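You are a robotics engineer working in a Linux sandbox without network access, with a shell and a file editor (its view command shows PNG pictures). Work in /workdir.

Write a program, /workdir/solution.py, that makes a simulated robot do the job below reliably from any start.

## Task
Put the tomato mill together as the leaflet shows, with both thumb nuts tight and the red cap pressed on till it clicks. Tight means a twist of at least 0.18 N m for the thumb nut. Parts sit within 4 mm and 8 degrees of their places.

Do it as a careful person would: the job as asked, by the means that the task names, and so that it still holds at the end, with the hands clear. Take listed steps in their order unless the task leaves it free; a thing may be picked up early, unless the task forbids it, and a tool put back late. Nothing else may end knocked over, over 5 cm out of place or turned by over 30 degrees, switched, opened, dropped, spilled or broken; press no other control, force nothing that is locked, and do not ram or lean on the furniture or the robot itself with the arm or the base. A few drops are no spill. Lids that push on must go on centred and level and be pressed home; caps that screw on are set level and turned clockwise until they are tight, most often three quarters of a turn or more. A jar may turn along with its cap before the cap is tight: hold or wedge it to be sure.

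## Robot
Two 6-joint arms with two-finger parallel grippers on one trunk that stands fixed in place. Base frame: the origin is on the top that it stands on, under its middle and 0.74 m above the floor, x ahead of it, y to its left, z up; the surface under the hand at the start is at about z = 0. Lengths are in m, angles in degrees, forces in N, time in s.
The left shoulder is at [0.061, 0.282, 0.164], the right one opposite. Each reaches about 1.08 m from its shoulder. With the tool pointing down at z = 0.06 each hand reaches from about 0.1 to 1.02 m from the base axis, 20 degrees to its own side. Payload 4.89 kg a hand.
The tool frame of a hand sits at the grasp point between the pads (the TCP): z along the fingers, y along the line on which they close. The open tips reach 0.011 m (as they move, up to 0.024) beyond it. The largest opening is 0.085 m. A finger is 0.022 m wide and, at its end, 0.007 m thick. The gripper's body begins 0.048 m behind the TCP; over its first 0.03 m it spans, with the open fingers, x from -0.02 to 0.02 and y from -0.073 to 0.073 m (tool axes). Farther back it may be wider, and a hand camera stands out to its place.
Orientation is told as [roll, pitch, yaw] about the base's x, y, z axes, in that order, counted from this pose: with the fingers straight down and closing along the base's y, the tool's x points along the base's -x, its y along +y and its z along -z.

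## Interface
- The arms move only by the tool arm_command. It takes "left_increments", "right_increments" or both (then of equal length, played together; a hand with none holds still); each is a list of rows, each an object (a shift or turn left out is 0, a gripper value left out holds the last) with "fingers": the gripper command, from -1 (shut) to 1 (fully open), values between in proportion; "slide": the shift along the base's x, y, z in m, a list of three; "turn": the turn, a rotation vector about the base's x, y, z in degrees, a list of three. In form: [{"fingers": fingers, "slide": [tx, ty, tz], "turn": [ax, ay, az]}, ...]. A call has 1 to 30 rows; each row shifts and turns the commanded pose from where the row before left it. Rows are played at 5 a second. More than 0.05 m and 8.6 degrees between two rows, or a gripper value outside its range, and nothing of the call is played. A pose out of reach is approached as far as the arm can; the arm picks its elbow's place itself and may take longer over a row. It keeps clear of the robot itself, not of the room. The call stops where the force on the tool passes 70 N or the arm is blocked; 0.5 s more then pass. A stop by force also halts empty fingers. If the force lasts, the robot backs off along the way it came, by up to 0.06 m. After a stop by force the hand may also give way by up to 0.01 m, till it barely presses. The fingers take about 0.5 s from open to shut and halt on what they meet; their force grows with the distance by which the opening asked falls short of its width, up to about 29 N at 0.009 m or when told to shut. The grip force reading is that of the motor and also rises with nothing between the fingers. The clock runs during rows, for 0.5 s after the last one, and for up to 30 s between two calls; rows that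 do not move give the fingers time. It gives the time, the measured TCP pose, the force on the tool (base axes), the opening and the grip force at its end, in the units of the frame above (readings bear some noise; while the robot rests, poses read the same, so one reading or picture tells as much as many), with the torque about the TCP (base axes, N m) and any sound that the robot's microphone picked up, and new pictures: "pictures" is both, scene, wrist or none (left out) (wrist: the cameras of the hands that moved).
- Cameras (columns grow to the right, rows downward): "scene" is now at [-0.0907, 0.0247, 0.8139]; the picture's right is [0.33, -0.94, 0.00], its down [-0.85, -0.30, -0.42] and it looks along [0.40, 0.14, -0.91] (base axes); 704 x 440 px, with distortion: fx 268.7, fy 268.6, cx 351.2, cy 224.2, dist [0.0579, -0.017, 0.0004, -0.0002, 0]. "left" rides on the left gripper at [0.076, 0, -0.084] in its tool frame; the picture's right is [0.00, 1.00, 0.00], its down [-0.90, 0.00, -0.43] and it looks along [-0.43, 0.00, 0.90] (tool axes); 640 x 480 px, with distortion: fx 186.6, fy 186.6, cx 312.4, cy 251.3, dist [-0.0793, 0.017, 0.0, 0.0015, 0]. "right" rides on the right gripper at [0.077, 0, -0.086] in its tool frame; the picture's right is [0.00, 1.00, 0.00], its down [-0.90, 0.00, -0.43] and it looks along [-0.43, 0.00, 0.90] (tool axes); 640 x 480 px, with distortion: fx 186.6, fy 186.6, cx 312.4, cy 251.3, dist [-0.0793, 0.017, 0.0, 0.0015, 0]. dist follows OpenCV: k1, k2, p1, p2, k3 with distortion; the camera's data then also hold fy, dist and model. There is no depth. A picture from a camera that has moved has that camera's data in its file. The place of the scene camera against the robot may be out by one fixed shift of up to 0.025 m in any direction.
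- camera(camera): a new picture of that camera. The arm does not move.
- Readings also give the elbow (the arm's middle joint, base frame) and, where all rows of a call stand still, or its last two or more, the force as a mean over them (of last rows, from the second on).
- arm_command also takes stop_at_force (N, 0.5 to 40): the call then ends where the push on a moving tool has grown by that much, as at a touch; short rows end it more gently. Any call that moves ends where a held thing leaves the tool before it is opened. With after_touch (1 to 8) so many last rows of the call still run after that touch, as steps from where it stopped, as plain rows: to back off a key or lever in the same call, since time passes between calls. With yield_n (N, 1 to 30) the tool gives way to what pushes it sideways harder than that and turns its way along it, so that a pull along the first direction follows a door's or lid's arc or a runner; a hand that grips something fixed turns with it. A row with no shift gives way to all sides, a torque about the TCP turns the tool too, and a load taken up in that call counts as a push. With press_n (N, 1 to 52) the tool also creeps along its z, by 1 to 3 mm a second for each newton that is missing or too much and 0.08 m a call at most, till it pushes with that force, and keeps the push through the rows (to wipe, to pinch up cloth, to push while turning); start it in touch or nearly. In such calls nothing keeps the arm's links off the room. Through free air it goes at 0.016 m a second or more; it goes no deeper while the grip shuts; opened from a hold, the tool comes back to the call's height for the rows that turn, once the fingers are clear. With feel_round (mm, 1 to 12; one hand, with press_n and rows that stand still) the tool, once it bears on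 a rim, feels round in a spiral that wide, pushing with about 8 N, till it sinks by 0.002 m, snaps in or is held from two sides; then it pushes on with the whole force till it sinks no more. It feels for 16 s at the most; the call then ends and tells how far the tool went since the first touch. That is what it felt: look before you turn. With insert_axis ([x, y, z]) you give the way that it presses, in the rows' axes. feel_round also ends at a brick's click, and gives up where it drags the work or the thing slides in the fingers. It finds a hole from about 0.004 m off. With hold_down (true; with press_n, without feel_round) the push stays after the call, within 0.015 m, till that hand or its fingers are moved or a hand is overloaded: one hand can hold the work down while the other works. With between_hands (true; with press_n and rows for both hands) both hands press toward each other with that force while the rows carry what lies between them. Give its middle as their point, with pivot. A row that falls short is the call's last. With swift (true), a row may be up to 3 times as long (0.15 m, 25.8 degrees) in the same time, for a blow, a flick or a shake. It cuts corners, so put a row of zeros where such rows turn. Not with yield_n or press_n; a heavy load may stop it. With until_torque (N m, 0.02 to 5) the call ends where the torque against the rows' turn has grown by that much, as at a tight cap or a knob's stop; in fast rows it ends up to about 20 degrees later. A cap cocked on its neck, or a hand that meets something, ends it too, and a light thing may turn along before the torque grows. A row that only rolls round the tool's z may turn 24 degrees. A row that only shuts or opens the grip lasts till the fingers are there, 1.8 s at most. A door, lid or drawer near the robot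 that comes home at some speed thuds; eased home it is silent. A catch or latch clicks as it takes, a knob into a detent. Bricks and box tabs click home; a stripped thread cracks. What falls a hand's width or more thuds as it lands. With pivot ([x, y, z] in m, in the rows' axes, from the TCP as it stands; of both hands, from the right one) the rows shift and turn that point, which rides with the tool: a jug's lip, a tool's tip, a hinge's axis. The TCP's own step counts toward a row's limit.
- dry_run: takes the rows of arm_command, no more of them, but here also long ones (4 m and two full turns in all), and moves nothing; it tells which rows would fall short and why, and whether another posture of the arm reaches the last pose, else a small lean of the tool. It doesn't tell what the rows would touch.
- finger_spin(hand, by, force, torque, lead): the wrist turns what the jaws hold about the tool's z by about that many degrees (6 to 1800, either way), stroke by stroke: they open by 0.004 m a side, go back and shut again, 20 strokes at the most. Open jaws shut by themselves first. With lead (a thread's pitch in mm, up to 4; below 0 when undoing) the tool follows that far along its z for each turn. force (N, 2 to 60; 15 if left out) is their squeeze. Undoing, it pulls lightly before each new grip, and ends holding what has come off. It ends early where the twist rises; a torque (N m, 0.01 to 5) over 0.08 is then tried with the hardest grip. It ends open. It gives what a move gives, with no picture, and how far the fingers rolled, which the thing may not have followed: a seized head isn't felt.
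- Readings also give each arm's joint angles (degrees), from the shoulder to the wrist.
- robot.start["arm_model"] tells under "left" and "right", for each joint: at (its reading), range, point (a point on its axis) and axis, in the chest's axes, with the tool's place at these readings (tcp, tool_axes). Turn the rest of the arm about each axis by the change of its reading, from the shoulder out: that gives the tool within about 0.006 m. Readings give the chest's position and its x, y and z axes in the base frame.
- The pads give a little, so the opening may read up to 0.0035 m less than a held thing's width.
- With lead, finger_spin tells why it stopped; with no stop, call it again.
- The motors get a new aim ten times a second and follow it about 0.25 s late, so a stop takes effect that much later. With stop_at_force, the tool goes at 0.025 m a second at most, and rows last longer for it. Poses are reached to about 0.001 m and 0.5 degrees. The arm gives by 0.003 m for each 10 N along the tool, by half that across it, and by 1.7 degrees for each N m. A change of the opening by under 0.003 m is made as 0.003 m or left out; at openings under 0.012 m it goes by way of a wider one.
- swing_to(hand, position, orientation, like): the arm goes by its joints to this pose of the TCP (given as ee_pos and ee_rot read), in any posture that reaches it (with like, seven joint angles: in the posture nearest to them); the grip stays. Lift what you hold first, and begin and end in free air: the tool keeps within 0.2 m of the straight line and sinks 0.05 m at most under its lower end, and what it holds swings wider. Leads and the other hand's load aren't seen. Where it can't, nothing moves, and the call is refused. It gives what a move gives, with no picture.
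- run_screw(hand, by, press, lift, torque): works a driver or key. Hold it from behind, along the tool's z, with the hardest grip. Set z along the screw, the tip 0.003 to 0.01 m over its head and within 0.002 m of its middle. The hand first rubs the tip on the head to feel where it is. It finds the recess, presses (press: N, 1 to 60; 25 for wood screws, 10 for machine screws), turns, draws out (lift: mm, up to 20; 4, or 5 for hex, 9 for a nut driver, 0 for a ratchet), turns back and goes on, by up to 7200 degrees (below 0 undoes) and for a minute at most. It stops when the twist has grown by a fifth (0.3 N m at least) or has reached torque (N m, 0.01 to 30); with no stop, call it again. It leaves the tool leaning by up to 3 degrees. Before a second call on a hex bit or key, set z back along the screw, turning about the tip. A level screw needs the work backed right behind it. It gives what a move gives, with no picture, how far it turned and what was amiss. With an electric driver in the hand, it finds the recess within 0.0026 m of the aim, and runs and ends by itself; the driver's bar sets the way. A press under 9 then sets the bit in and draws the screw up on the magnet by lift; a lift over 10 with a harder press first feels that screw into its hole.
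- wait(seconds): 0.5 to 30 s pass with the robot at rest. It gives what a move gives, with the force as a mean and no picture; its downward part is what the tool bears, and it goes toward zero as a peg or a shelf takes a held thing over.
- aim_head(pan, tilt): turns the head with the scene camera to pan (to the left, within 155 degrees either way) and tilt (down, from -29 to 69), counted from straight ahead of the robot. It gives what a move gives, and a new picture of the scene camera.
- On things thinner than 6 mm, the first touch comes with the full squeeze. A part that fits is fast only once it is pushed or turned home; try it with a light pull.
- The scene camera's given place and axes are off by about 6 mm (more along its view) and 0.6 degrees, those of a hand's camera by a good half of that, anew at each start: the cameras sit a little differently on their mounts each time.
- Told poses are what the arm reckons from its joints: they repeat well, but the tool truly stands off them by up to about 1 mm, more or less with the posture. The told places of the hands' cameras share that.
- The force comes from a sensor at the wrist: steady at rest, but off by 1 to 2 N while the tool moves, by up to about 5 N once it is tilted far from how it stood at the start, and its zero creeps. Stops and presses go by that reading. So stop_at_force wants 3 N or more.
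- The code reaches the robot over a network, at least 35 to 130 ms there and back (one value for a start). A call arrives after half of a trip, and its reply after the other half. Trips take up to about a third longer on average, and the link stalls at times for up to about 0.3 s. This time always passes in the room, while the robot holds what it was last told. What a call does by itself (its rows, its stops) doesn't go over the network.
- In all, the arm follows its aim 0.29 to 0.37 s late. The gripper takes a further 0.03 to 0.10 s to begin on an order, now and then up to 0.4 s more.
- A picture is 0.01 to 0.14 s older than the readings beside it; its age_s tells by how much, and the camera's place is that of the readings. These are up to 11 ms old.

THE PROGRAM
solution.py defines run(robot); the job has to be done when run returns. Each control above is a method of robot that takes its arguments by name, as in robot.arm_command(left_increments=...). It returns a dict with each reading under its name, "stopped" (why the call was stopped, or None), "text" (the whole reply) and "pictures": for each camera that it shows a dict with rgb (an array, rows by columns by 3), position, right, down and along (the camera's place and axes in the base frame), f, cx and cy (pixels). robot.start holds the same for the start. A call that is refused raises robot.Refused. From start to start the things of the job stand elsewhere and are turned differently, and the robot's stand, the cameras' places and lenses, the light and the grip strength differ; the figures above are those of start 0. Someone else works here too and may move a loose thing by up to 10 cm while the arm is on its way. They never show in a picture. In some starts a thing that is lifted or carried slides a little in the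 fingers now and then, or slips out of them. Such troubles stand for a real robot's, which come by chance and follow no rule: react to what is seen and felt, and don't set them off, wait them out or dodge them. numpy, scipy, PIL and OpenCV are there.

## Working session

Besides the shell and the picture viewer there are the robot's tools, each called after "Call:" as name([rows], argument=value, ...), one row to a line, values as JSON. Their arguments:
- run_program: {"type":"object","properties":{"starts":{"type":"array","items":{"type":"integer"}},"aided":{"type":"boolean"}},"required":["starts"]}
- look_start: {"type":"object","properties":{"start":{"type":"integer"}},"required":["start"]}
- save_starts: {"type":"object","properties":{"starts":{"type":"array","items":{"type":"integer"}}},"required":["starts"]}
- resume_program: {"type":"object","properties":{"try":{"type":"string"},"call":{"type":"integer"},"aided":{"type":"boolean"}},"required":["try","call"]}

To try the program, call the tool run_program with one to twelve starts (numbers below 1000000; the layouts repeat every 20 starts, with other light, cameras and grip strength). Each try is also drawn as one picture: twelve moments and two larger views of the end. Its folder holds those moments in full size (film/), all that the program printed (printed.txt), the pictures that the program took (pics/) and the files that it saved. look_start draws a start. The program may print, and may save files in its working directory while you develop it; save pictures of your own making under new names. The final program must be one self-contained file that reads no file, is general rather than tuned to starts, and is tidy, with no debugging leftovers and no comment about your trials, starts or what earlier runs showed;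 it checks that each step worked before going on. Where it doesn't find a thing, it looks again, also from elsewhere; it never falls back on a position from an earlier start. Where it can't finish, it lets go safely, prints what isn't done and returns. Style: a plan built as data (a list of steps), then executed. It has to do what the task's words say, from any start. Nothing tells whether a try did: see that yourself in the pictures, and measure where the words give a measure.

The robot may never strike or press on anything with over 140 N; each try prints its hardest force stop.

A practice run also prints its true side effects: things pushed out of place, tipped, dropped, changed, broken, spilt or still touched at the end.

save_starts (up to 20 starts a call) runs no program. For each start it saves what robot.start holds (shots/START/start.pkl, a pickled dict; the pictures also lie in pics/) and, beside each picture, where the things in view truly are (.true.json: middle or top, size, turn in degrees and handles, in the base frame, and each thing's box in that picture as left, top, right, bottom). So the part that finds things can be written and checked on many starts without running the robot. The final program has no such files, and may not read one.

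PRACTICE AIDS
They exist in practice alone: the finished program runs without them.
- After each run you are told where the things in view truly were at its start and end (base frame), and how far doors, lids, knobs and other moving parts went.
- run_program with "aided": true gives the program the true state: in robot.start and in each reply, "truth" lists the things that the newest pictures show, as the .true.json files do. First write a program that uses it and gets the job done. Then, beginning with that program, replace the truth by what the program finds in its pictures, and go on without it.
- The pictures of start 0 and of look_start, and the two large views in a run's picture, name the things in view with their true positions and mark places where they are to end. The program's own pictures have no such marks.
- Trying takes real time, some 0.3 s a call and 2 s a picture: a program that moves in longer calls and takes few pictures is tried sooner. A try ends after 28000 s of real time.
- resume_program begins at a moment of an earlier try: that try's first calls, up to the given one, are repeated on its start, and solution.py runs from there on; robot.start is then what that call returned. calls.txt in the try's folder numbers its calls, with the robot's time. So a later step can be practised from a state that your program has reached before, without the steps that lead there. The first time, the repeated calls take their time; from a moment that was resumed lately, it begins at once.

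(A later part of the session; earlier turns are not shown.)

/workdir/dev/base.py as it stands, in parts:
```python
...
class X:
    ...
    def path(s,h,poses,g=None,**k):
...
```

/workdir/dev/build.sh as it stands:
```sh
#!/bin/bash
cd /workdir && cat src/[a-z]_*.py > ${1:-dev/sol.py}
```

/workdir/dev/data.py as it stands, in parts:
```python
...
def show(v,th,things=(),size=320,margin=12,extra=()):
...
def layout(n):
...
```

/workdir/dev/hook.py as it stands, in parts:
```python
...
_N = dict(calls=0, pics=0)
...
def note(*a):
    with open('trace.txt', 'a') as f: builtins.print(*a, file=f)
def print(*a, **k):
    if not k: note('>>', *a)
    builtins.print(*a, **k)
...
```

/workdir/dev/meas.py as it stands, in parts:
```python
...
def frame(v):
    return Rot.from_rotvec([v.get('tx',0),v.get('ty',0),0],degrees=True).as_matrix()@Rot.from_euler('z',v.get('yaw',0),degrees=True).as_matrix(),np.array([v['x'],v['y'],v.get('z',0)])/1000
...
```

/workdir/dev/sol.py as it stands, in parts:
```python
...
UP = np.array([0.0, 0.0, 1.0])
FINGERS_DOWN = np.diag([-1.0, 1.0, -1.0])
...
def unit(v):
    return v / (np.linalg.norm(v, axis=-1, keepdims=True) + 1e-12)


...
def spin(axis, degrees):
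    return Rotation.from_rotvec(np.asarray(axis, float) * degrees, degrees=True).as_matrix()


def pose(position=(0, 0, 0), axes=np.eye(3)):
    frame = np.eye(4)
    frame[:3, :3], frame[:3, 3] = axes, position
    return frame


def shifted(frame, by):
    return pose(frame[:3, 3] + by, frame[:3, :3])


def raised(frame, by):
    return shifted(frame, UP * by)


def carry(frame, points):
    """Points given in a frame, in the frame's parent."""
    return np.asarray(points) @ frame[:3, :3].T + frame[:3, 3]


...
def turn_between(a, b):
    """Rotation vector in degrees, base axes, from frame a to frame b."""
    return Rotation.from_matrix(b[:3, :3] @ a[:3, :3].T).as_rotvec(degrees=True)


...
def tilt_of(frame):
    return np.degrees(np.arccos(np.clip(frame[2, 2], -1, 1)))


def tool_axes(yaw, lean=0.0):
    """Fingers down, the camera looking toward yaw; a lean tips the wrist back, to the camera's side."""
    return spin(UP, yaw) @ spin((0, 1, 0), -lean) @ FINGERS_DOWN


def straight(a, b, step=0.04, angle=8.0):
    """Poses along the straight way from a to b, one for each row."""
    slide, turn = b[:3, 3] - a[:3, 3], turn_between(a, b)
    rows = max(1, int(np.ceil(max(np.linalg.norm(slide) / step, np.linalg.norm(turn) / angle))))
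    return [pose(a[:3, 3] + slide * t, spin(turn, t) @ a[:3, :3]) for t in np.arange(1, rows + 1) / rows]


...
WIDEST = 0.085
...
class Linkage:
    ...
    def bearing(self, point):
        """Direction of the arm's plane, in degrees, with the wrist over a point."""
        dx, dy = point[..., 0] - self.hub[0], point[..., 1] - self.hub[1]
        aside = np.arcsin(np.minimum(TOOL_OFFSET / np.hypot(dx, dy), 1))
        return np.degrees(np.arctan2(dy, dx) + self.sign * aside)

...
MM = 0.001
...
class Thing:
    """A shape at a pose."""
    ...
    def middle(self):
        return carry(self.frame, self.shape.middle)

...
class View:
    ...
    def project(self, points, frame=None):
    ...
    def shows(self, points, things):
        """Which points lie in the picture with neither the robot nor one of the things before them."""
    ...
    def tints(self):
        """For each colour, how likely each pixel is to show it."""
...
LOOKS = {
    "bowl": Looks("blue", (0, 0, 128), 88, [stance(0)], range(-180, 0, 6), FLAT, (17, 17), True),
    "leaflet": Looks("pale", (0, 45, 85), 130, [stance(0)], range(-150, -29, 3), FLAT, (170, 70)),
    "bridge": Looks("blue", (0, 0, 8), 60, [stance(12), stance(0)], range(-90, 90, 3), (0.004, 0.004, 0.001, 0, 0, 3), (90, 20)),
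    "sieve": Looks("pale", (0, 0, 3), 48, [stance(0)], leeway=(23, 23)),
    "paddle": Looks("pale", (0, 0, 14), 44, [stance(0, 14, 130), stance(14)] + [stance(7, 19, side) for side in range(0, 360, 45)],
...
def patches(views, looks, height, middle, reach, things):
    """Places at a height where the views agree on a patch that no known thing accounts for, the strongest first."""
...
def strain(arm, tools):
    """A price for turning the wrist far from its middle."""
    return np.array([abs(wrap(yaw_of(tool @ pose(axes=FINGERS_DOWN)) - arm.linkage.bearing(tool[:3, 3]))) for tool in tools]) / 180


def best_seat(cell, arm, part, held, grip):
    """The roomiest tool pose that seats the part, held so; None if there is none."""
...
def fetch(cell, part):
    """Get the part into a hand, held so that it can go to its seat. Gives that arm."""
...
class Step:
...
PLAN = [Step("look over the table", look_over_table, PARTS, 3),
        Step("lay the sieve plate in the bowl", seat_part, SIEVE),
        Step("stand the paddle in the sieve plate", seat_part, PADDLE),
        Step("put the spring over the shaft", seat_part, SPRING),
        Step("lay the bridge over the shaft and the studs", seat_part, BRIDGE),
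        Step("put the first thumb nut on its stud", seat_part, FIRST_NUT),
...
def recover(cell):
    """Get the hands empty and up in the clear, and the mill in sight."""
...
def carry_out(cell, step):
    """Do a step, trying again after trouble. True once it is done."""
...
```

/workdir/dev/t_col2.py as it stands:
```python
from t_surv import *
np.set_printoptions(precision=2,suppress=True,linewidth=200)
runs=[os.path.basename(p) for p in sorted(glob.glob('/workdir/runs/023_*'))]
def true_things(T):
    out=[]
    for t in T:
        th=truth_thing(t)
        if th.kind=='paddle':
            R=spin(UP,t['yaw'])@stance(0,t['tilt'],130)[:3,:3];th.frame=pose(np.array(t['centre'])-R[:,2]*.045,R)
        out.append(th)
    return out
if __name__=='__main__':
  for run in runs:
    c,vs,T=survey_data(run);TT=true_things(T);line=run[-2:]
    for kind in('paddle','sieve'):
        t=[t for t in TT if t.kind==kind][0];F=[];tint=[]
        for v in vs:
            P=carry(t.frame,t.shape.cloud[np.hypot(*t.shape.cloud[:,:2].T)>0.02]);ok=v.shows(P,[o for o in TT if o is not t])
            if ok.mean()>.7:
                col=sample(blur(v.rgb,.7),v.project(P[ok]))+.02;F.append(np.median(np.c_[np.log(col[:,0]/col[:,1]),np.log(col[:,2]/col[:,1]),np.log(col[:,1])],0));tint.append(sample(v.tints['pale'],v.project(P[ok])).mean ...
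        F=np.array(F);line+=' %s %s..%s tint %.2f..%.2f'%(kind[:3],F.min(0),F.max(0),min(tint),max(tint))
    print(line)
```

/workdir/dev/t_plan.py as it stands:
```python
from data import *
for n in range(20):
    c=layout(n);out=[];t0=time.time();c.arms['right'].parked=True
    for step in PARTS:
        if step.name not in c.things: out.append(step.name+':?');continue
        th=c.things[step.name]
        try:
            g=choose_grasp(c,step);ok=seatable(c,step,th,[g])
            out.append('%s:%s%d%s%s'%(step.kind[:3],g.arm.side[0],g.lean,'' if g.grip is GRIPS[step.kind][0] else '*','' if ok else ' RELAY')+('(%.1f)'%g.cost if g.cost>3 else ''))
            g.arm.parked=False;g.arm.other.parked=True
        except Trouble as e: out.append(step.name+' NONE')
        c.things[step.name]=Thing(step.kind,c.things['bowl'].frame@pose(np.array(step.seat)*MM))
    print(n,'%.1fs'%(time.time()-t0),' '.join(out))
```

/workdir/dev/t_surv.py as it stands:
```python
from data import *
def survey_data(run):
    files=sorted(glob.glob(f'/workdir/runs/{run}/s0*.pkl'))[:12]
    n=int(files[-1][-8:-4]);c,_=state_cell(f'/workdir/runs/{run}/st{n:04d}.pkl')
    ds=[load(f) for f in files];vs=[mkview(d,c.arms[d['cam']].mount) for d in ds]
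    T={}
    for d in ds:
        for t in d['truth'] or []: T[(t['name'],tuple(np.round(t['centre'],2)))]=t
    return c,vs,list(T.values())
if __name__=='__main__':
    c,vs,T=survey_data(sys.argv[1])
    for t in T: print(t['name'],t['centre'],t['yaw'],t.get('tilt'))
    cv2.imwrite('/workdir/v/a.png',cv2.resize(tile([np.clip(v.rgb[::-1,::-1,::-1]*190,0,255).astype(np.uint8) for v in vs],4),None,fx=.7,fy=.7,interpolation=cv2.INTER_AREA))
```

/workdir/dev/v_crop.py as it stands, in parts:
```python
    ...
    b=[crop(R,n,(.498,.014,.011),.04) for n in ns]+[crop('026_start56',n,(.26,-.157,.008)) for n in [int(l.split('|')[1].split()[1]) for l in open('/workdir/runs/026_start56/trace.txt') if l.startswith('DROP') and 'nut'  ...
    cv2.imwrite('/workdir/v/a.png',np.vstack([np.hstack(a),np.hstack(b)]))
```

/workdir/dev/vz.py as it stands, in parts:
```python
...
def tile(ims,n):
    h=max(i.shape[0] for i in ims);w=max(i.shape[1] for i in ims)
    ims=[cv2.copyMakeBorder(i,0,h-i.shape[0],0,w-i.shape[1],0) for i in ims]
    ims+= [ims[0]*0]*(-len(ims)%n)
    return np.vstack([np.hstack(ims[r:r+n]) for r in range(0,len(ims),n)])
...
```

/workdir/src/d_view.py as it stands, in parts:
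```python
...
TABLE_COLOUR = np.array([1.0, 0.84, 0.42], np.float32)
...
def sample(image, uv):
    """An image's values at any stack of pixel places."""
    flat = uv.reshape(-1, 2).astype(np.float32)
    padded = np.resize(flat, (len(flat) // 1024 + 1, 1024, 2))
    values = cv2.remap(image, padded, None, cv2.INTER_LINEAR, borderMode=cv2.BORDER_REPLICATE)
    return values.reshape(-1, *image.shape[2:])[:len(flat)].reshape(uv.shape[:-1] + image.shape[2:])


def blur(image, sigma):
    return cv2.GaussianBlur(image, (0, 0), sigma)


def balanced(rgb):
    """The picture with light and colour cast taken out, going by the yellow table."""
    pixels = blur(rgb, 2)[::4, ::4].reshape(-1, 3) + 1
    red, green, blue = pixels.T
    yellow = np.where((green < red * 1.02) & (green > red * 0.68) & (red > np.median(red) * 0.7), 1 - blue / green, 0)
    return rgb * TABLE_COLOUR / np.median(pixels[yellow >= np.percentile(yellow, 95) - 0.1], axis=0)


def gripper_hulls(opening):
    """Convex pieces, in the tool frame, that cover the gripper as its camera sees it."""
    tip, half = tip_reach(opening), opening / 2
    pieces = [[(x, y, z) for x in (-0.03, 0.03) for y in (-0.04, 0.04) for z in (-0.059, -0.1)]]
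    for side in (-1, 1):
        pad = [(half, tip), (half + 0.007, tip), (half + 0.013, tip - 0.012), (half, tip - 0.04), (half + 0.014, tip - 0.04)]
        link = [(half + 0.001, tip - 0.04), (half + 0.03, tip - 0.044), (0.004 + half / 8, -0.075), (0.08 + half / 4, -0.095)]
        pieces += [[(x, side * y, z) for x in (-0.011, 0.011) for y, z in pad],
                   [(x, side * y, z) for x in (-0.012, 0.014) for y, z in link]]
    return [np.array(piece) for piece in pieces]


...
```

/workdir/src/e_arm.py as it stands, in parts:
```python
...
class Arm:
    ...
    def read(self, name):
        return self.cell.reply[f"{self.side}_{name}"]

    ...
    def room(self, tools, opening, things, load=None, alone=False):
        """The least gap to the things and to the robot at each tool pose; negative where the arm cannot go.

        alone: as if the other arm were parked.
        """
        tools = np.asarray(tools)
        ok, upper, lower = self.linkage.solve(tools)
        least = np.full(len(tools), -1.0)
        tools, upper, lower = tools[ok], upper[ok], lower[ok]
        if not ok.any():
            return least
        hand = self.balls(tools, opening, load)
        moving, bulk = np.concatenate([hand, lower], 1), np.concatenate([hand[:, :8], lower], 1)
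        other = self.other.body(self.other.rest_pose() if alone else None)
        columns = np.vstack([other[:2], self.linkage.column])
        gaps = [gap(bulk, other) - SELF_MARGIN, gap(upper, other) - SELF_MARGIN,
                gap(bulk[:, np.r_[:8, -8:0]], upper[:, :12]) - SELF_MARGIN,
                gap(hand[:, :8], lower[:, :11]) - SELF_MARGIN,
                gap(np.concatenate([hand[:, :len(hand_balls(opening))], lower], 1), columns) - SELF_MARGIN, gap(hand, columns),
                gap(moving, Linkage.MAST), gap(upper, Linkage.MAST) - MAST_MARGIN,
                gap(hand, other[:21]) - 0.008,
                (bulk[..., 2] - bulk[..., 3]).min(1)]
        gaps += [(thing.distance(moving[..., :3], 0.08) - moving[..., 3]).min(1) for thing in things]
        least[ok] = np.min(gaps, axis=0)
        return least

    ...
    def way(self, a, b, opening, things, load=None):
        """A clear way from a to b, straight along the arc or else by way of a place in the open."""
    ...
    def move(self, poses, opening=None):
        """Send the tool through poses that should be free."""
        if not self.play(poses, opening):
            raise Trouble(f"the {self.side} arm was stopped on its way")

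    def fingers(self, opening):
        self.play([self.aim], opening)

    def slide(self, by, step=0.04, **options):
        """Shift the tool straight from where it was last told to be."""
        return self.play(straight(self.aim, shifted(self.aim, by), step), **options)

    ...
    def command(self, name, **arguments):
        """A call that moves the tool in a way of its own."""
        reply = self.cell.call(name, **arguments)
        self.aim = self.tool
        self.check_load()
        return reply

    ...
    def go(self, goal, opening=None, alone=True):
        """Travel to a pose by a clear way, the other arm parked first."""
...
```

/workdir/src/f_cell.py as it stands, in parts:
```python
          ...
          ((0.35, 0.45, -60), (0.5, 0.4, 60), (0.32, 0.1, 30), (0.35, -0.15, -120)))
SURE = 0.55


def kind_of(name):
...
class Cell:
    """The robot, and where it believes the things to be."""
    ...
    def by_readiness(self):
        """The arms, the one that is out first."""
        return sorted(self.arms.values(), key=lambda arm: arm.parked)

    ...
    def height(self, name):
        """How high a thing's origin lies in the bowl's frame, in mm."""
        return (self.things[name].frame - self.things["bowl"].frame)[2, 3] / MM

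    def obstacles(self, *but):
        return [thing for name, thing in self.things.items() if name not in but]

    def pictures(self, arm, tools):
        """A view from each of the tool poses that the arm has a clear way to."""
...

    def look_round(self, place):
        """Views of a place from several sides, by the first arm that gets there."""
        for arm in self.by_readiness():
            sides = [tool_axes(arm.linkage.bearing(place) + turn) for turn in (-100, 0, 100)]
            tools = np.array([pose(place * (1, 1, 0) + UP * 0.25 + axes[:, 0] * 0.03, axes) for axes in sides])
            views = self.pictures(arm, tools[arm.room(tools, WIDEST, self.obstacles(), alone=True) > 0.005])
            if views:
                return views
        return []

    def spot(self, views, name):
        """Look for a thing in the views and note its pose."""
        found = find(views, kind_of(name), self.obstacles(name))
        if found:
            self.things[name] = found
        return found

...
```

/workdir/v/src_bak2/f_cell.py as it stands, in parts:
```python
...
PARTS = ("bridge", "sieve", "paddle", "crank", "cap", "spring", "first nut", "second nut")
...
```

```bash
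cd /workdir; ls runs/027_start68 | grep -v "^s[t0]" ; ls runs/027_start68/film; head -c 2500 runs/027_start68/trace.txt; cd dev; F=1 python3 t_find2.py 027_start68
```

```text
calls.txt
film
film.png
log.txt
pics
printed.txt
solution.py
trace.txt
00_0s.png
01_29s.png
02_42s.png
03_64s.png
04_77s.png
05_129s.png
06_144s.png
07_182s.png
08_205s.png
09_243s.png
10_271s.png
11_304s.png
[34] survey cpu 35 bowl [339. 100.   0.] m0.00; leaflet [553.  33.   0.] m0.66; bridge [264. -73.  11.] m0.79; bridge holder [264. -73.   0.] m0.00; paddle [173. 246.   1.] m0.34; crank [ 459. -281.    0.] m0.50; spring [301. 443.   0.] m0.69; first nut [ 374. -167.    0.] m0.58; second nut [ 363. -239.    0.] m0.39; cap [372. 313.   0.] m0.72; paddle holder [459. 352.   0.] m0.60
[55] search sieve [541.14 413.96   0.  ] yaw 0.00 tilt 0.0 m0.32
[55] grasp sieve left (0, 0, 12) turn 15 lean 0 cost 1.5
>> Trouble in 'lay the sieve plate in the bowl': the sieve is not where it was.
[79] search sieve [167.93 248.23   0.  ] yaw 0.00 tilt 0.0 m0.83
>> Trouble in 'lay the sieve plate in the bowl': no hand can take the sieve.
>> Trouble in 'lay the sieve plate in the bowl': the sieve is not to be found.
[103] grasp sieve right (0, 0, 12) turn 330 lean 0 cost 0.0
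   [105 t=296] stops so far: 1, the hardest at 70 N / stopped in row 20 (right hand): the force on the tool passed its limit at 70 N (the readings are from after the stop)
>> Trouble in 'lay the sieve plate in the bowl': the right arm was stopped on its way.
[105] grasp sieve right (0, 0, 12) turn 15 lean 0 cost 1.2
   [106 t=297] stops so far: 2, the hardest at 70 N / stopped in row 4 (right hand): the force on the tool passed its limit at 70 N (the readings are from after the stop)
>> Trouble in 'lay the sieve plate in the bowl': the right arm was stopped on its way.
[106] grasp sieve right (0, 0, 12) turn 285 lean 0 cost 2.3
   [107 t=299] stops so far: 3, the hardest at 70 N / stopped in row 3 (right hand): the force on the tool passed its limit at 70 N (the readings are from after the stop)
>> Trouble in 'lay the sieve plate in the bowl': the right arm was stopped on its way.
[107] grasp sieve right (0, 0, 12) turn 60 lean 0 cost 3.5
   [108 t=300] stops so far: 4, the hardest at 70 N / stopped in row 3 (right hand): the force on the tool passed its limit at 70 N (the readings are from after the stop)
>> Trouble in 'lay the sieve plate in the bowl': the right arm was stopped on its way.
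[108] grasp sieve right (0, 0, 12) turn 240 lean 0 cost 4.5
   [109 t=303] the right wrist leant on something, up to 83 N / hardest press of base, trunk or arm so far: 83 N / stops so far: 5, the hardest at 70 N / stopped in row 4 (right hand): the arm was blocked (hand on something outside)
>> Trouble in 'lay the sieve plate in the bowl': the right arm was stopped on its way.
>> Not done: lay the sieve plate in the bo68 37s bow 1(80) lea 7(66) bri 2(78) pad !!416/-89(34) sie NONE cra 1(50) spr 1(69) nut 1(58) nut 1(39) cap 1(72) pad 0(60) | false  pad 33     
```

View /workdir/runs/027_start68/film.png

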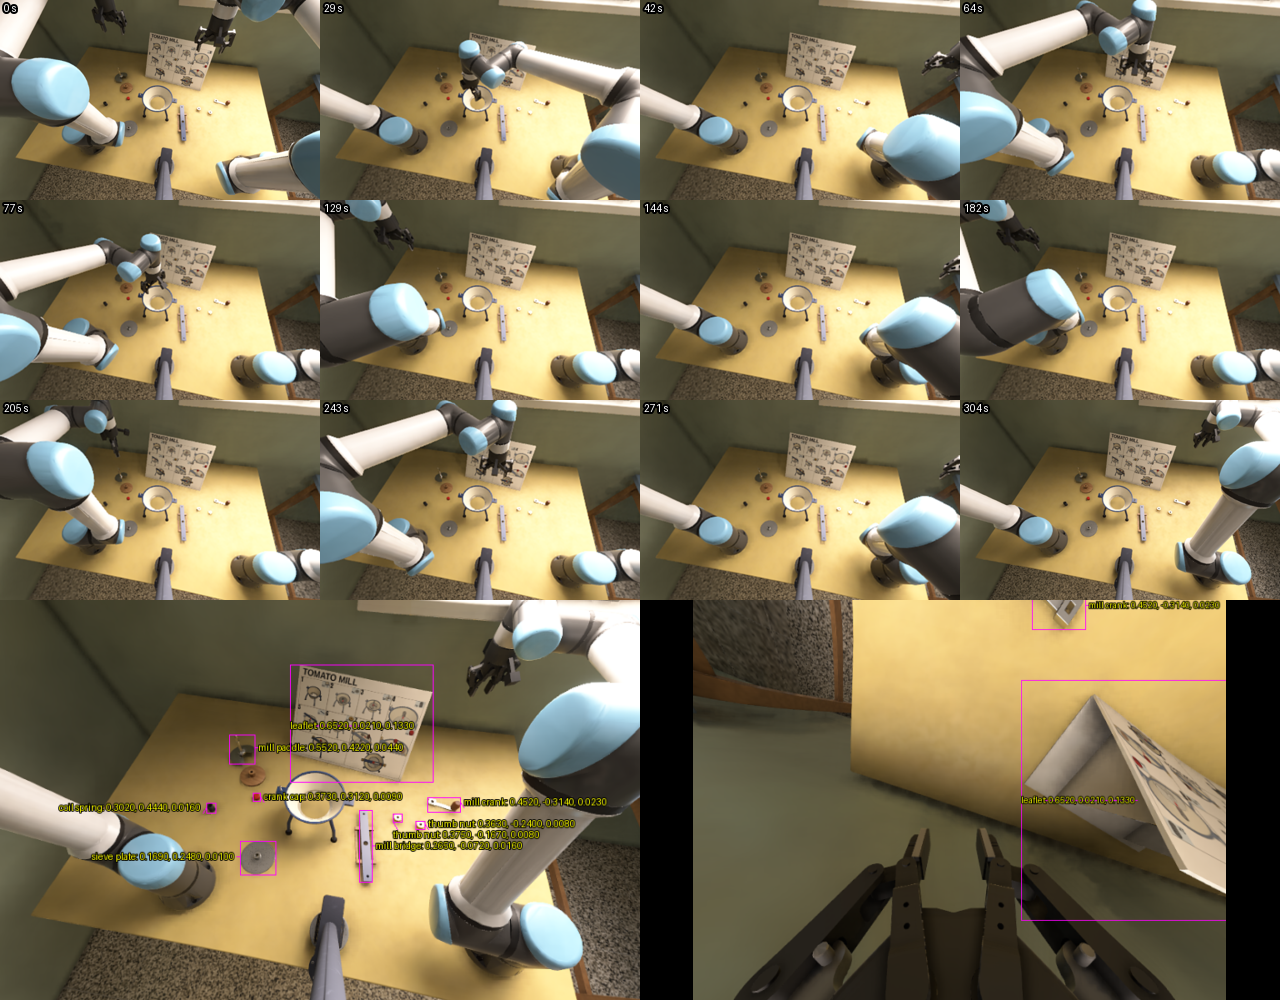

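```bash
cd /workdir/dev; cat t_col2.py | head -30; cat > t_68.py <<'E'
from t_col2 import *
for n in range(20):
    c=layout(n);b=c.things['bowl'].frame[:3,3]
    P=np.array([t.middle-b for k,t in c.things.items() if k not in('bowl','leaflet')])
    print(n,np.round(b[:2],2),np.round(P.min(0)[:2],2),np.round(P.max(0)[:2],2),end=' | ')
c,vs,T=survey_data('027_start68');TT=true_things(T)
p=[t for t in TT if t.kind=='paddle'][0];print(p.t)
ims=[]
for v in vs:
    if v.shows(p.middle[None],[])[0]:
        a=show(v,p,size=200,margin=25)
        al=v.project(carry(p.frame,p.shape.cloud));lo=al.min(0)-25;hi=al.max(0)+25;cc=(lo+hi)/2;k=200/max(hi-lo)
        M=np.array([[-k,0,100+k*cc[0]],[0,-k,100+k*cc[1]]])
        b=cv2.warpAffine((np.dstack([v.tints['pale'],v.tints['table'],v.tints['black']])*255).astype(np.uint8),M,(200,200))
        ims.append(np.vstack([a,b]))
cv2.imwrite('/workdir/v/a.png',tile(ims,6))
L=LOOKS['paddle'];print(np.round(patches(vs,L,.014,(.35,0),.7,[t for t in TT if t.kind in('bowl','leaflet','bridge')])[:10]*1000))
E
python3 t_68.py
```

```text
from t_surv import *
np.set_printoptions(precision=2,suppress=True,linewidth=200)
runs=[os.path.basename(p) for p in sorted(glob.glob('/workdir/runs/023_*'))]
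def true_things(T):
    out=[]
    for t in T:
        th=truth_thing(t)
        if th.kind=='paddle':
            R=spin(UP,t['yaw'])@stance(0,t['tilt'],130)[:3,:3];th.frame=pose(np.array(t['centre'])-R[:,2]*.045,R)
        out.append(th)
    return out
if __name__=='__main__':
  for run in runs:
    c,vs,T=survey_data(run);TT=true_things(T);line=run[-2:]
    for kind in('paddle','sieve'):
        t=[t for t in TT if t.kind==kind][0];F=[];tint=[]
        for v in vs:
            P=carry(t.frame,t.shape.cloud[np.hypot(*t.shape.cloud[:,:2].T)>0.02]);ok=v.shows(P,[o for o in TT if o is not t])
            if ok.mean()>.7:
                col=sample(blur(v.rgb,.7),v.project(P[ok]))+.02;F.append(np.median(np.c_[np.log(col[:,0]/col[:,1]),np.log(col[:,2]/col[:,1]),np.log(col[:,1])],0));tint.append(sample(v.tints['pale'],v.project(P[ok])).mean())
        F=np.array(F);line+=' %s %s..%s tint %.2f..%.2f'%(kind[:3],F.min(0),F.max(0),min(tint),max(tint))
    print(line)
0 [0.29 0.05] [-0.17 -0.39] [0.3  0.38] | 1 [0.34 0.05] [-0.14 -0.31] [0.22 0.36] | 2 [0.34 0.  ] [-0.14 -0.39] [0.18 0.36] | 3 [0.24 0.05] [-0.13 -0.31] [0.15 0.38] | 4 [0.29 0.05] [-0.22 -0.42] [0.22 0.35] | 5 [0.34 0.1 ] [-0.12 -0.29] [0.23 0.32] | 6 [0.29 0.05] [-0.21 -0.47] [0.17 0.33] | 7 [0.34 0.  ] [-0.07 -0.37] [0.19 0.34] | 8 [0.34 0.1 ] [-0.17 -0.41] [0.21 0.34] | 9 [0.34 0.1 ] [-0.21 -0.37] [0.09 0.4 ] | 10 [ 0.29 -0.05] [-0.18 -0.25] [0.18 0.36] | 11 [0.35 0.15] [-0.19 -0.31] [0.16 0.38] | 12 [0.34 0.  ] [-0.24 -0.28] [0.22 0.37] | 13 [0.34 0.  ] [-0.2  -0.28] [0.18 0.25] | 14 [0.29 0.  ] [-0.2  -0.33] [0.12 0.31] | 15 [ 0.29 -0.05] [-0.22 -0.37] [0.13 0.36] | 16 [0.34 0.1 ] [-0.19 -0.4 ] [0.12 0.36] | 17 [0.34 0.  ] [-0.22 -0.28] [0.2  0.42] | 18 [0.34 0.  ] [-0.18 -0.35] [0.15 0.33] | 19 [ 0.24 -0.05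] [-0.17 -0.43] [0.14 0.35] | {'name': 'mill paddle', 'centre': [0.552, 0.422, 0.044], 'size': [0.098, 0.098, 0.09], 'yaw': -92.0, 'tilt': 13, 'foot_top_z': [-0.015, 0.104]}
[[ 174.  242.   14.]
 [ 174.    0.   14.]
 [ 482.  -44.   14.]
 [ 526.  429.   14.]
 [ 570. -286.   14.]
 [ 592. -528.   14.]
 [ 603. -484.   14.]
 [ 592. -407.   14.]
 [ 273. -143.   14.]
 [ 746. -616.   14.]]
```

View /workdir/v/a.png

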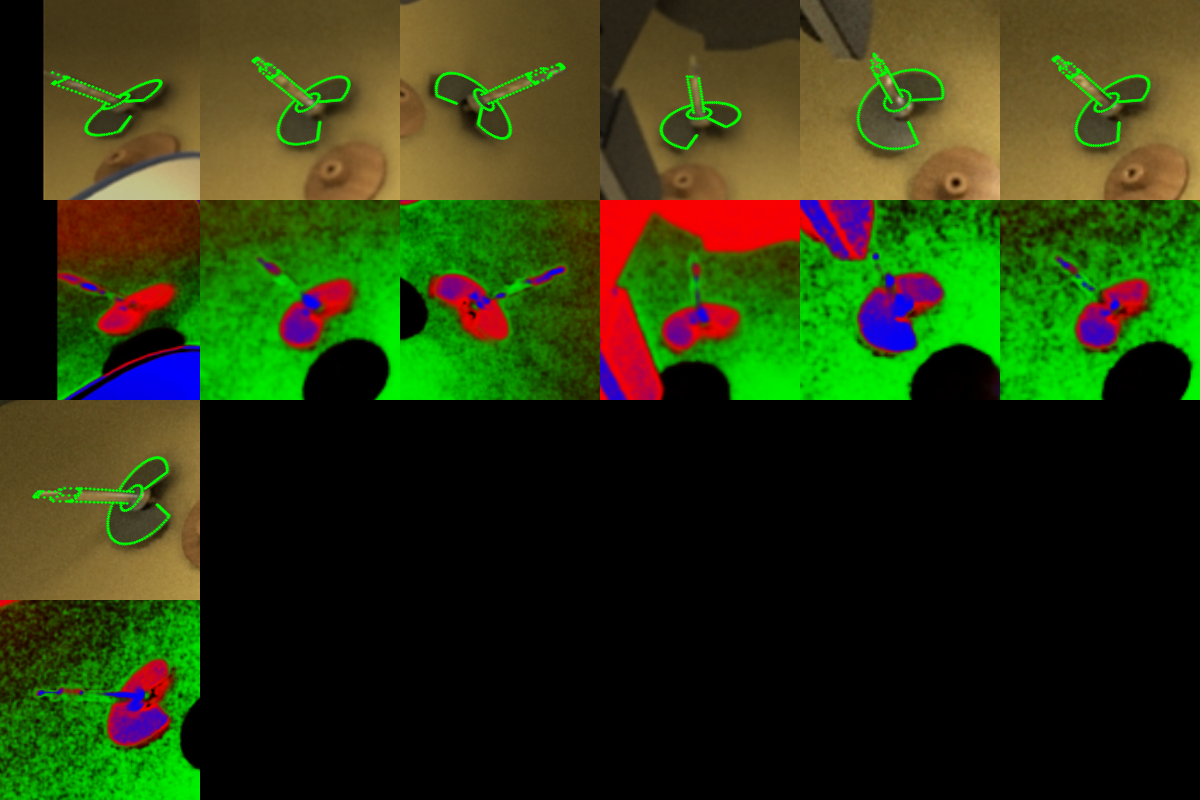

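```bash
cd /workdir/dev; cat t_surv.py | head -20; git -C /workdir status 2>/dev/null | head -2; mkdir -p ../bak && cp -r ../src ../bak/src_027; ls ../runs | sed 's/_start.*//' | uniq -c | tail -12; time F=1 python3 t_find2.py 027 > ../v/find_old_027.txt; cat ../v/find_old_027.txt
```

```text
from data import *
def survey_data(run):
    files=sorted(glob.glob(f'/workdir/runs/{run}/s0*.pkl'))[:12]
    n=int(files[-1][-8:-4]);c,_=state_cell(f'/workdir/runs/{run}/st{n:04d}.pkl')
    ds=[load(f) for f in files];vs=[mkview(d,c.arms[d['cam']].mount) for d in ds]
    T={}
    for d in ds:
        for t in d['truth'] or []: T[(t['name'],tuple(np.round(t['centre'],2)))]=t
    return c,vs,list(T.values())
if __name__=='__main__':
    c,vs,T=survey_data(sys.argv[1])
    for t in T: print(t['name'],t['centre'],t['yaw'],t.get('tilt'))
    cv2.imwrite('/workdir/v/a.png',cv2.resize(tile([np.clip(v.rgb[::-1,::-1,::-1]*190,0,255).astype(np.uint8) for v in vs],4),None,fx=.7,fy=.7,interpolation=cv2.INTER_AREA))
      1 016
      1 017
      1 018
      1 019
      1 020
      1 021
      1 022
     12 023
      1 024
      2 025
     12 026
     12 027
66 37s bow 1(87) lea 1(82) bri 1(78) pad 1(57) sie 0(78) cra 1(57) spr 1(76) nut 1(73) nut 0(74) cap 0(69) pad 0(63) | false       
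67 34s bow 1(86) lea 1(78) bri 1(78) pad 1(51) sie 1(77) cra 1(58) spr 1(67) nut 1(59) nut 2(48) cap 0(68) pad 0(59) | false       
68 38s bow 1(80) lea 7(66) bri 2(78) pad !!416/-89(34) sie NONE cra 1(50) spr 1(69) nut 1(58) nut 1(39) cap 1(72) pad 0(60) | false  pad 33     
69 31s bow 0(85) lea 2(90) bri 1(77) pad 1(49) sie 1(78) cra 0(67) spr 1(85) nut 1(61) nut 1(60) cap 1(65) pad 1(62) | false       
70 27s bow 0(86) lea 1(86) bri 1(77) pad 2(67) sie 1(76) cra 1(60) spr 3(78) nut 2(68) nut 1(60) cap 2(70) pad !!9(49) | false  pad 31     
71 30s bow 0(81) lea 0(86) bri 1(75) pad 2(44) sie 1(75) cra 1(65) spr 1(67) nut 0(63) nut 1(55) cap 1(67) pad 2(50) | false       
72 33s bow 1(85) lea 4(73) bri 1(75) pad 1(48) sie 1(78) cra 1(59) spr 1(78) nut 1(64) nut 1(46) cap 1(71) pad 0(62) | false     nut 32 cra 36 
73 34s bow 1(82) lea NONE bri 3(78) pad 2(54) sie 2(77) cra 1(61) spr 1(85) nut 1(62) nut 3(56) cap 2(67) pad 2(56) | false       
74 31s bow 1(87) lea 2(86) bri 1(77) pad 1(58) sie 1(80) cra 1(58) spr 1(75) nut 0(64) nut 1(55) cap 2(75) pad 1(60) | false sie 30 pad 37   nut 44  
75 32s bow 0(83) lea 2(88) bri 2(76) pad 3(55) sie 0(79) cra 2(64) spr 2(85) nut 2(74) nut 1(63) cap 1(77) pad !!7(42) | false  pad 45     
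76 33s bow 0(84) lea 1(86) bri 1(75) pad 1(60) sie 3(72) cra 1(62) spr 2(78) nut 0(66) nut 0(57) cap 2(63) pad 1(54) | false       
77 30s bow 0(85) lea 1(88) bri 1(68) pad 3(45) sie 0(75) cra 3(52) spr 1(75) nut 1(65) nut 1(52) cap 2(60) pad 1(60) | false     nut 39  
real	3m19.585s
user	6m18.933s
sys	0m5.496s
```

```bash
cd /workdir; python3 - <<'E'
import re
p='src/f_cell.py';s=open(p).read()
old=s[s.index('    def look_round'):s.index('    def spot')]
new='''    def look_round(self, place, lowest=0.25):
        """Views of a place from several sides, by the first arm that gets there, each from the lowest clear height."""
        for arm in self.by_readiness():
            tools = []
            for turn in (-100, 0, 100):
                axes = tool_axes(arm.linkage.bearing(place) + turn)
                stack = [pose(place * (1, 1, 0) + UP * z + axes[:, 0] * 0.03, axes) for z in np.arange(lowest, 0.265, 0.03)]
                tools += list(compress(stack, arm.room(stack, WIDEST, self.obstacles(), alone=True) > 0.008))[:1]
            views = self.pictures(arm, tools)
            if views:
                return views
        return []

'''
s=s.replace(old,new);open(p,'w').write(s)
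p='src/e_arm.py';s=open(p).read()
s=s.replace('''                (bulk[..., 2] - bulk[..., 3]).min(1)]
''','''                (bulk[..., 2] - bulk[..., 3]).min(1), self.cell.far_edge() - (moving[..., 0] + moving[..., 3]).max(1)]
''')
open(p,'w').write(s)
p='src/f_cell.py';s=open(p).read()
s=s.replace('''    def obstacles(self''','''    def far_edge(self):
        """How far ahead an arm may reach: the window sill lies beyond."""
        return self.things["bowl"].frame[0, 3] + BOWL_TO_SILL if "bowl" in self.things else np.inf

    def obstacles(self''').replace("SURE = 0.55\n","SURE = 0.55\nBOWL_TO_SILL = 0.41\n")
open(p,'w').write(s)
E
cat > dev/x_drop2.py <<'E'

def drop(cell, part, rng):
    arm = fetch(cell, part)
    load = arm.load
    if rng.random() < 0.55:
        home = best_seat(cell, arm, part, arm.load.frame, arm.grasp.grip)
        clear = raised(home, (part.clear - part.seat[2]) * MM)
        goal = shifted(clear, clear[:3, 1] * 0.035)
        poses = arm.way(arm.aim, goal, arm.read("opening"), cell.obstacles(), arm.load) + [goal]
        poses = [p for a, b in zip([arm.aim] + poses, poses) for p in straight(a, b, 0.048, 8.4)]
        k = int(rng.integers(min(3, len(poses) - 1), len(poses)))
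        if k > 20:
            arm.move(poses[:k - 10]); poses = poses[k - 10:]; k = 10
        poses = poses[:k + 2]
        rows = [{"slide": (b[:3, 3] - a[:3, 3]).tolist(), "turn": turn_between(a, b).tolist()} for a, b in zip([arm.aim] + poses, poses)]
        rows[k]["fingers"] = 2 * (arm.grasp.grip.width * MM + 0.008) / WIDEST - 1
        arm.load = None
        r = arm.command("arm_command", **{f"{arm.side}_increments": rows})
        place = carry(poses[k], load.middle)
    else:
        for _ in range(200):
            goal = pose((rng.uniform(0.25, 0.5), rng.uniform(-0.35, 0.35), rng.uniform(0.08, 0.14)), tool_axes(rng.uniform(-180, 180), rng.choice([-1, -1, 1]) * rng.uniform(35, 65)))
            if strain(arm, [goal])[0] < 0.8 and arm.room([goal], WIDEST, cell.obstacles(), arm.load)[0] > 0.025:
                with suppress(NoWay):
                    arm.go(goal); break
        note('lean', tilt_of(arm.aim @ pose(axes=FINGERS_DOWN)))
        place = carry(arm.aim, load.middle); arm.load = None
        arm.fingers(0.06); r = cell.last
    arm.slide(UP * max(0.25 - arm.aim[2, 3], 0.01))
    n0 = _N['calls']
    cell.look_round(place)
    word = {'nut': 'thumb nut', 'cap': 'crank cap', 'crank': 'mill crank', 'spring': 'coil spring', 'bridge': 'mill bridge', 'sieve': 'sieve plate', 'paddle': 'mill paddle'}[part.kind]
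    def seen():
        known = [t for n, t in cell.things.items() if t.kind == part.kind]
        ts = [t for t in cell.last.get('truth') or [] if t['name'] == word and all(np.linalg.norm(k.middle - t['centre']) > 0.015 for k in known)]
        return min(ts, key=lambda t: np.linalg.norm(t['centre'] - place)) if ts else None
    t = seen()
    n1 = _N['calls']
    if t:
        c = np.array(t['centre'])
        cell.look_round(c + np.r_[rng.normal(0, 0.004, 2), 0], min(c[2] + load.shape.extent + 0.03, 0.25))
        t = seen() or t
        th = Thing(part.kind, pose(np.array(t['centre']) - load.shape.middle, spin(UP, t['yaw'])))
        if part.kind in ('nut', 'cap', 'spring', 'paddle', 'sieve'): cell.things['fallen ' + part.name] = th
    note('DROP', part.name, '|', n0, n1, _N['calls'], '|', np.round(place * 1000), r.get('heard'), '|', t)


def run(robot):
    cell = Cell(robot)
    rng = np.random.default_rng(int(robot.start['left_ee_pos'][0] * 1e4 + robot.start['right_ee_pos'][0] * 1e6) + 5)
    carry_out(cell, PLAN[0])
    keep = rng.choice([0, 0, 1, 1, 2, 2, 4])
    for i, part in enumerate(PARTS):
        try:
            cell.failed_grasps = []
            if i < keep:
                carry_out(cell, Step(part.name, seat_part, part, 2))
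            elif part.name in cell.things:
                drop(cell, part, rng)
        except Trouble as e:
            note('trouble', part.name, e)
            with suppress(Trouble):
                recover(cell)
E
cat dev/mk.sh; dev/mk.sh dev/x_drop2.py; cd dev; ./build.sh; timeout 550 python3 t_plan.py 2>&1 | cut -c1-250 | tail -22
```

```text
#!/bin/bash
# dev build: sources + hooks (+ optional extra file)
cd /workdir && dev/build.sh && cat dev/sol.py dev/hook.py $1 > solution.py && python3 -c "import ast;ast.parse(open('solution.py').read())"
0 2.8s sie:r0 pad:r0 spr:r9 bri:r0(3.0) nut:r0 nut:r0 cra:l0 cap:l18
1 3.0s sie:l18 pad:l0 spr:l0 bri:l0*(4.4) nut:l0 nut:l0 cra:l0 cap:l0
2 2.7s sie:l-9 pad:l0 spr:l0 bri:l0 nut:l0 nut:l0 cra:r0 cap:r0
3 2.6s sie:r0 pad:r0 spr:r9 bri:r9 nut:r0 nut:l0 cra:l0 cap:l0
4 2.7s sie:r9 pad:l0 spr:l0 bri:l0 nut:l0 nut:l0 cra:l18 cap:l0
5 2.8s sie:r0 pad:r18 spr:r0 bri:r0 nut:r0 nut:r0 cra:r0 cap:r0
6 2.6s sie:r0 pad:r0 spr:r9 bri:r-9(3.6) nut:r0 nut:r0 cra:l18(5.3) cap:l0
7 2.9s sie:l0 pad:l0 spr:l9 bri:l0(3.1) nut:l0 nut:l0 cra:l0 cap:l0
8 2.7s sie:r0 pad:l0 spr:l-9 bri:l0(3.1) nut:l0 nut:l0 cra:l0 cap:l0
9 2.6s sie:r0 pad:l0 spr:l0 bri:l0(3.1) nut:l0 nut:l0 cra:l0 cap:l27
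10 2.8s sie:l0 pad:l0 spr:l-9 bri:l0*(4.1) nut:l0 nut:l0 cra:l0 cap:l0
11 2.6s sie:r0 pad:l0 spr:l0 bri:l0 nut:l0 nut:l0 cra:l18 cap:l18
12 3.1s sie:r0 pad:r0 spr:r0 bri:r0 nut:r0 nut:r0 cra:l0 cap:l0
13 3.0s sie:r0 pad:r0 spr:r0 bri:r0 nut:r0 nut:l0 cra:l9* RELAY cap:l0
14 2.9s sie:r0 pad:r0 spr:r0 bri:r0 nut:r0 nut:r0 cra:l0* RELAY cap:r0
15 2.9s sie:l-9 pad:l0 spr:l0 bri:l0 nut:l18 RELAY nut:l0 cra:l0 cap:l0
16 2.8s sie:r9 pad:r0 spr:r0 bri:r0*(4.5) nut:r0 nut:r0 cra:l0 cap:l0
17 2.7s sie:l0 pad:l0 spr:l18 bri:l0 nut:l0 nut:l0 cra:l0 cap:l0
18 2.9s sie:l-9 pad:l0 spr:l0 bri:l0(3.1) nut:l0 nut:l0 cra:l0 cap:l0
19 2.7s sie:l-9 pad:l0 spr:l0 bri:l0(3.0) nut:l0 nut:l0 cra:l18* RELAY cap:l0
```

```bash
cd /workdir; python3 - <<'E'
p='src/d_view.py';s=open(p).read()
old=s[s.index('def balanced'):s.index('def gripper_hulls')]
new='''def balanced(rgb):
    """The picture with colour cast and uneven light taken out, going by the yellow table."""
    small = blur(rgb, 2)[2::4, 2::4] + 1
    red, green, blue = np.moveaxis(small, -1, 0)
    yellow = np.where((green < red * 1.02) & (green > red * 0.68) & (red > np.median(red) * 0.7), 1 - blue / green, 0)
    gain = TABLE_COLOUR / np.median(small[yellow >= np.percentile(yellow, 95) - 0.1], axis=0)
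    misfit = np.log(small[..., ::2] / small[..., 1:2] * (gain / TABLE_COLOUR)[::2] / (gain / TABLE_COLOUR)[1])
    table = np.exp(-((misfit / np.float32([0.04, 0.1])) ** 2).sum(2) / 2)
    light = (blur(table * green * gain[1] / TABLE_COLOUR[1], 7) + 0.01) / (blur(table, 7) + 0.01)
    return rgb * gain / cv2.resize(light, rgb.shape[1::-1])[..., None]


'''
s=s.replace(old,new);open(p,'w').write(s)
E
cd dev; ./build.sh; cat > t_col3.py <<'E'
from t_col2 import *
import collections
F=collections.defaultdict(list)
for run in [os.path.basename(p) for p in sorted(glob.glob('/workdir/runs/02[367]_*'))]:
    c,vs,T=survey_data(run);TT=true_things(T)
    if run.endswith('68'): cv2.imwrite('/workdir/v/a.png',cv2.resize(tile([np.clip(v.rgb[::-1,::-1,::-1]*190,0,255).astype(np.uint8) for v in vs],4),None,fx=.5,fy=.5,interpolation=cv2.INTER_AREA))
    for v in vs:
        im=blur(v.rgb,.7)
        for t in TT:
            for col in set(t.shape.colours):
                P=carry(t.frame,t.shape.cloud[t.shape.colours==col]);P=P[::len(P)//60+1];ok=v.shows(P+unit(v.eye-P)*.006,TT)
                if ok.sum()>5:
                    x=sample(im,v.project(P[ok]))+.02;F[col,t.kind].append(np.median(np.c_[np.log(x[:,0]/x[:,1]),np.log(x[:,2]/x[:,1]),np.log(x[:,1])],0))
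        b=c.things['bowl'].frame[:3,3];P=b+np.random.uniform((-.3,-.55,0),(.35,.55,0),(40,3));P=P[v.shows(P,TT)]
        if len(P):
            x=sample(im,v.project(P))+.02;F['table',''].extend(np.c_[np.log(x[:,0]/x[:,1]),np.log(x[:,2]/x[:,1]),np.log(x[:,1])])
for k in sorted(F): print(k,len(F[k]),*np.percentile(F[k],(3,16,50,84,97),axis=0).T)
E
(python3 t_col3.py > ../v/col3.txt 2>&1 &)
```

```text
(no output)
```

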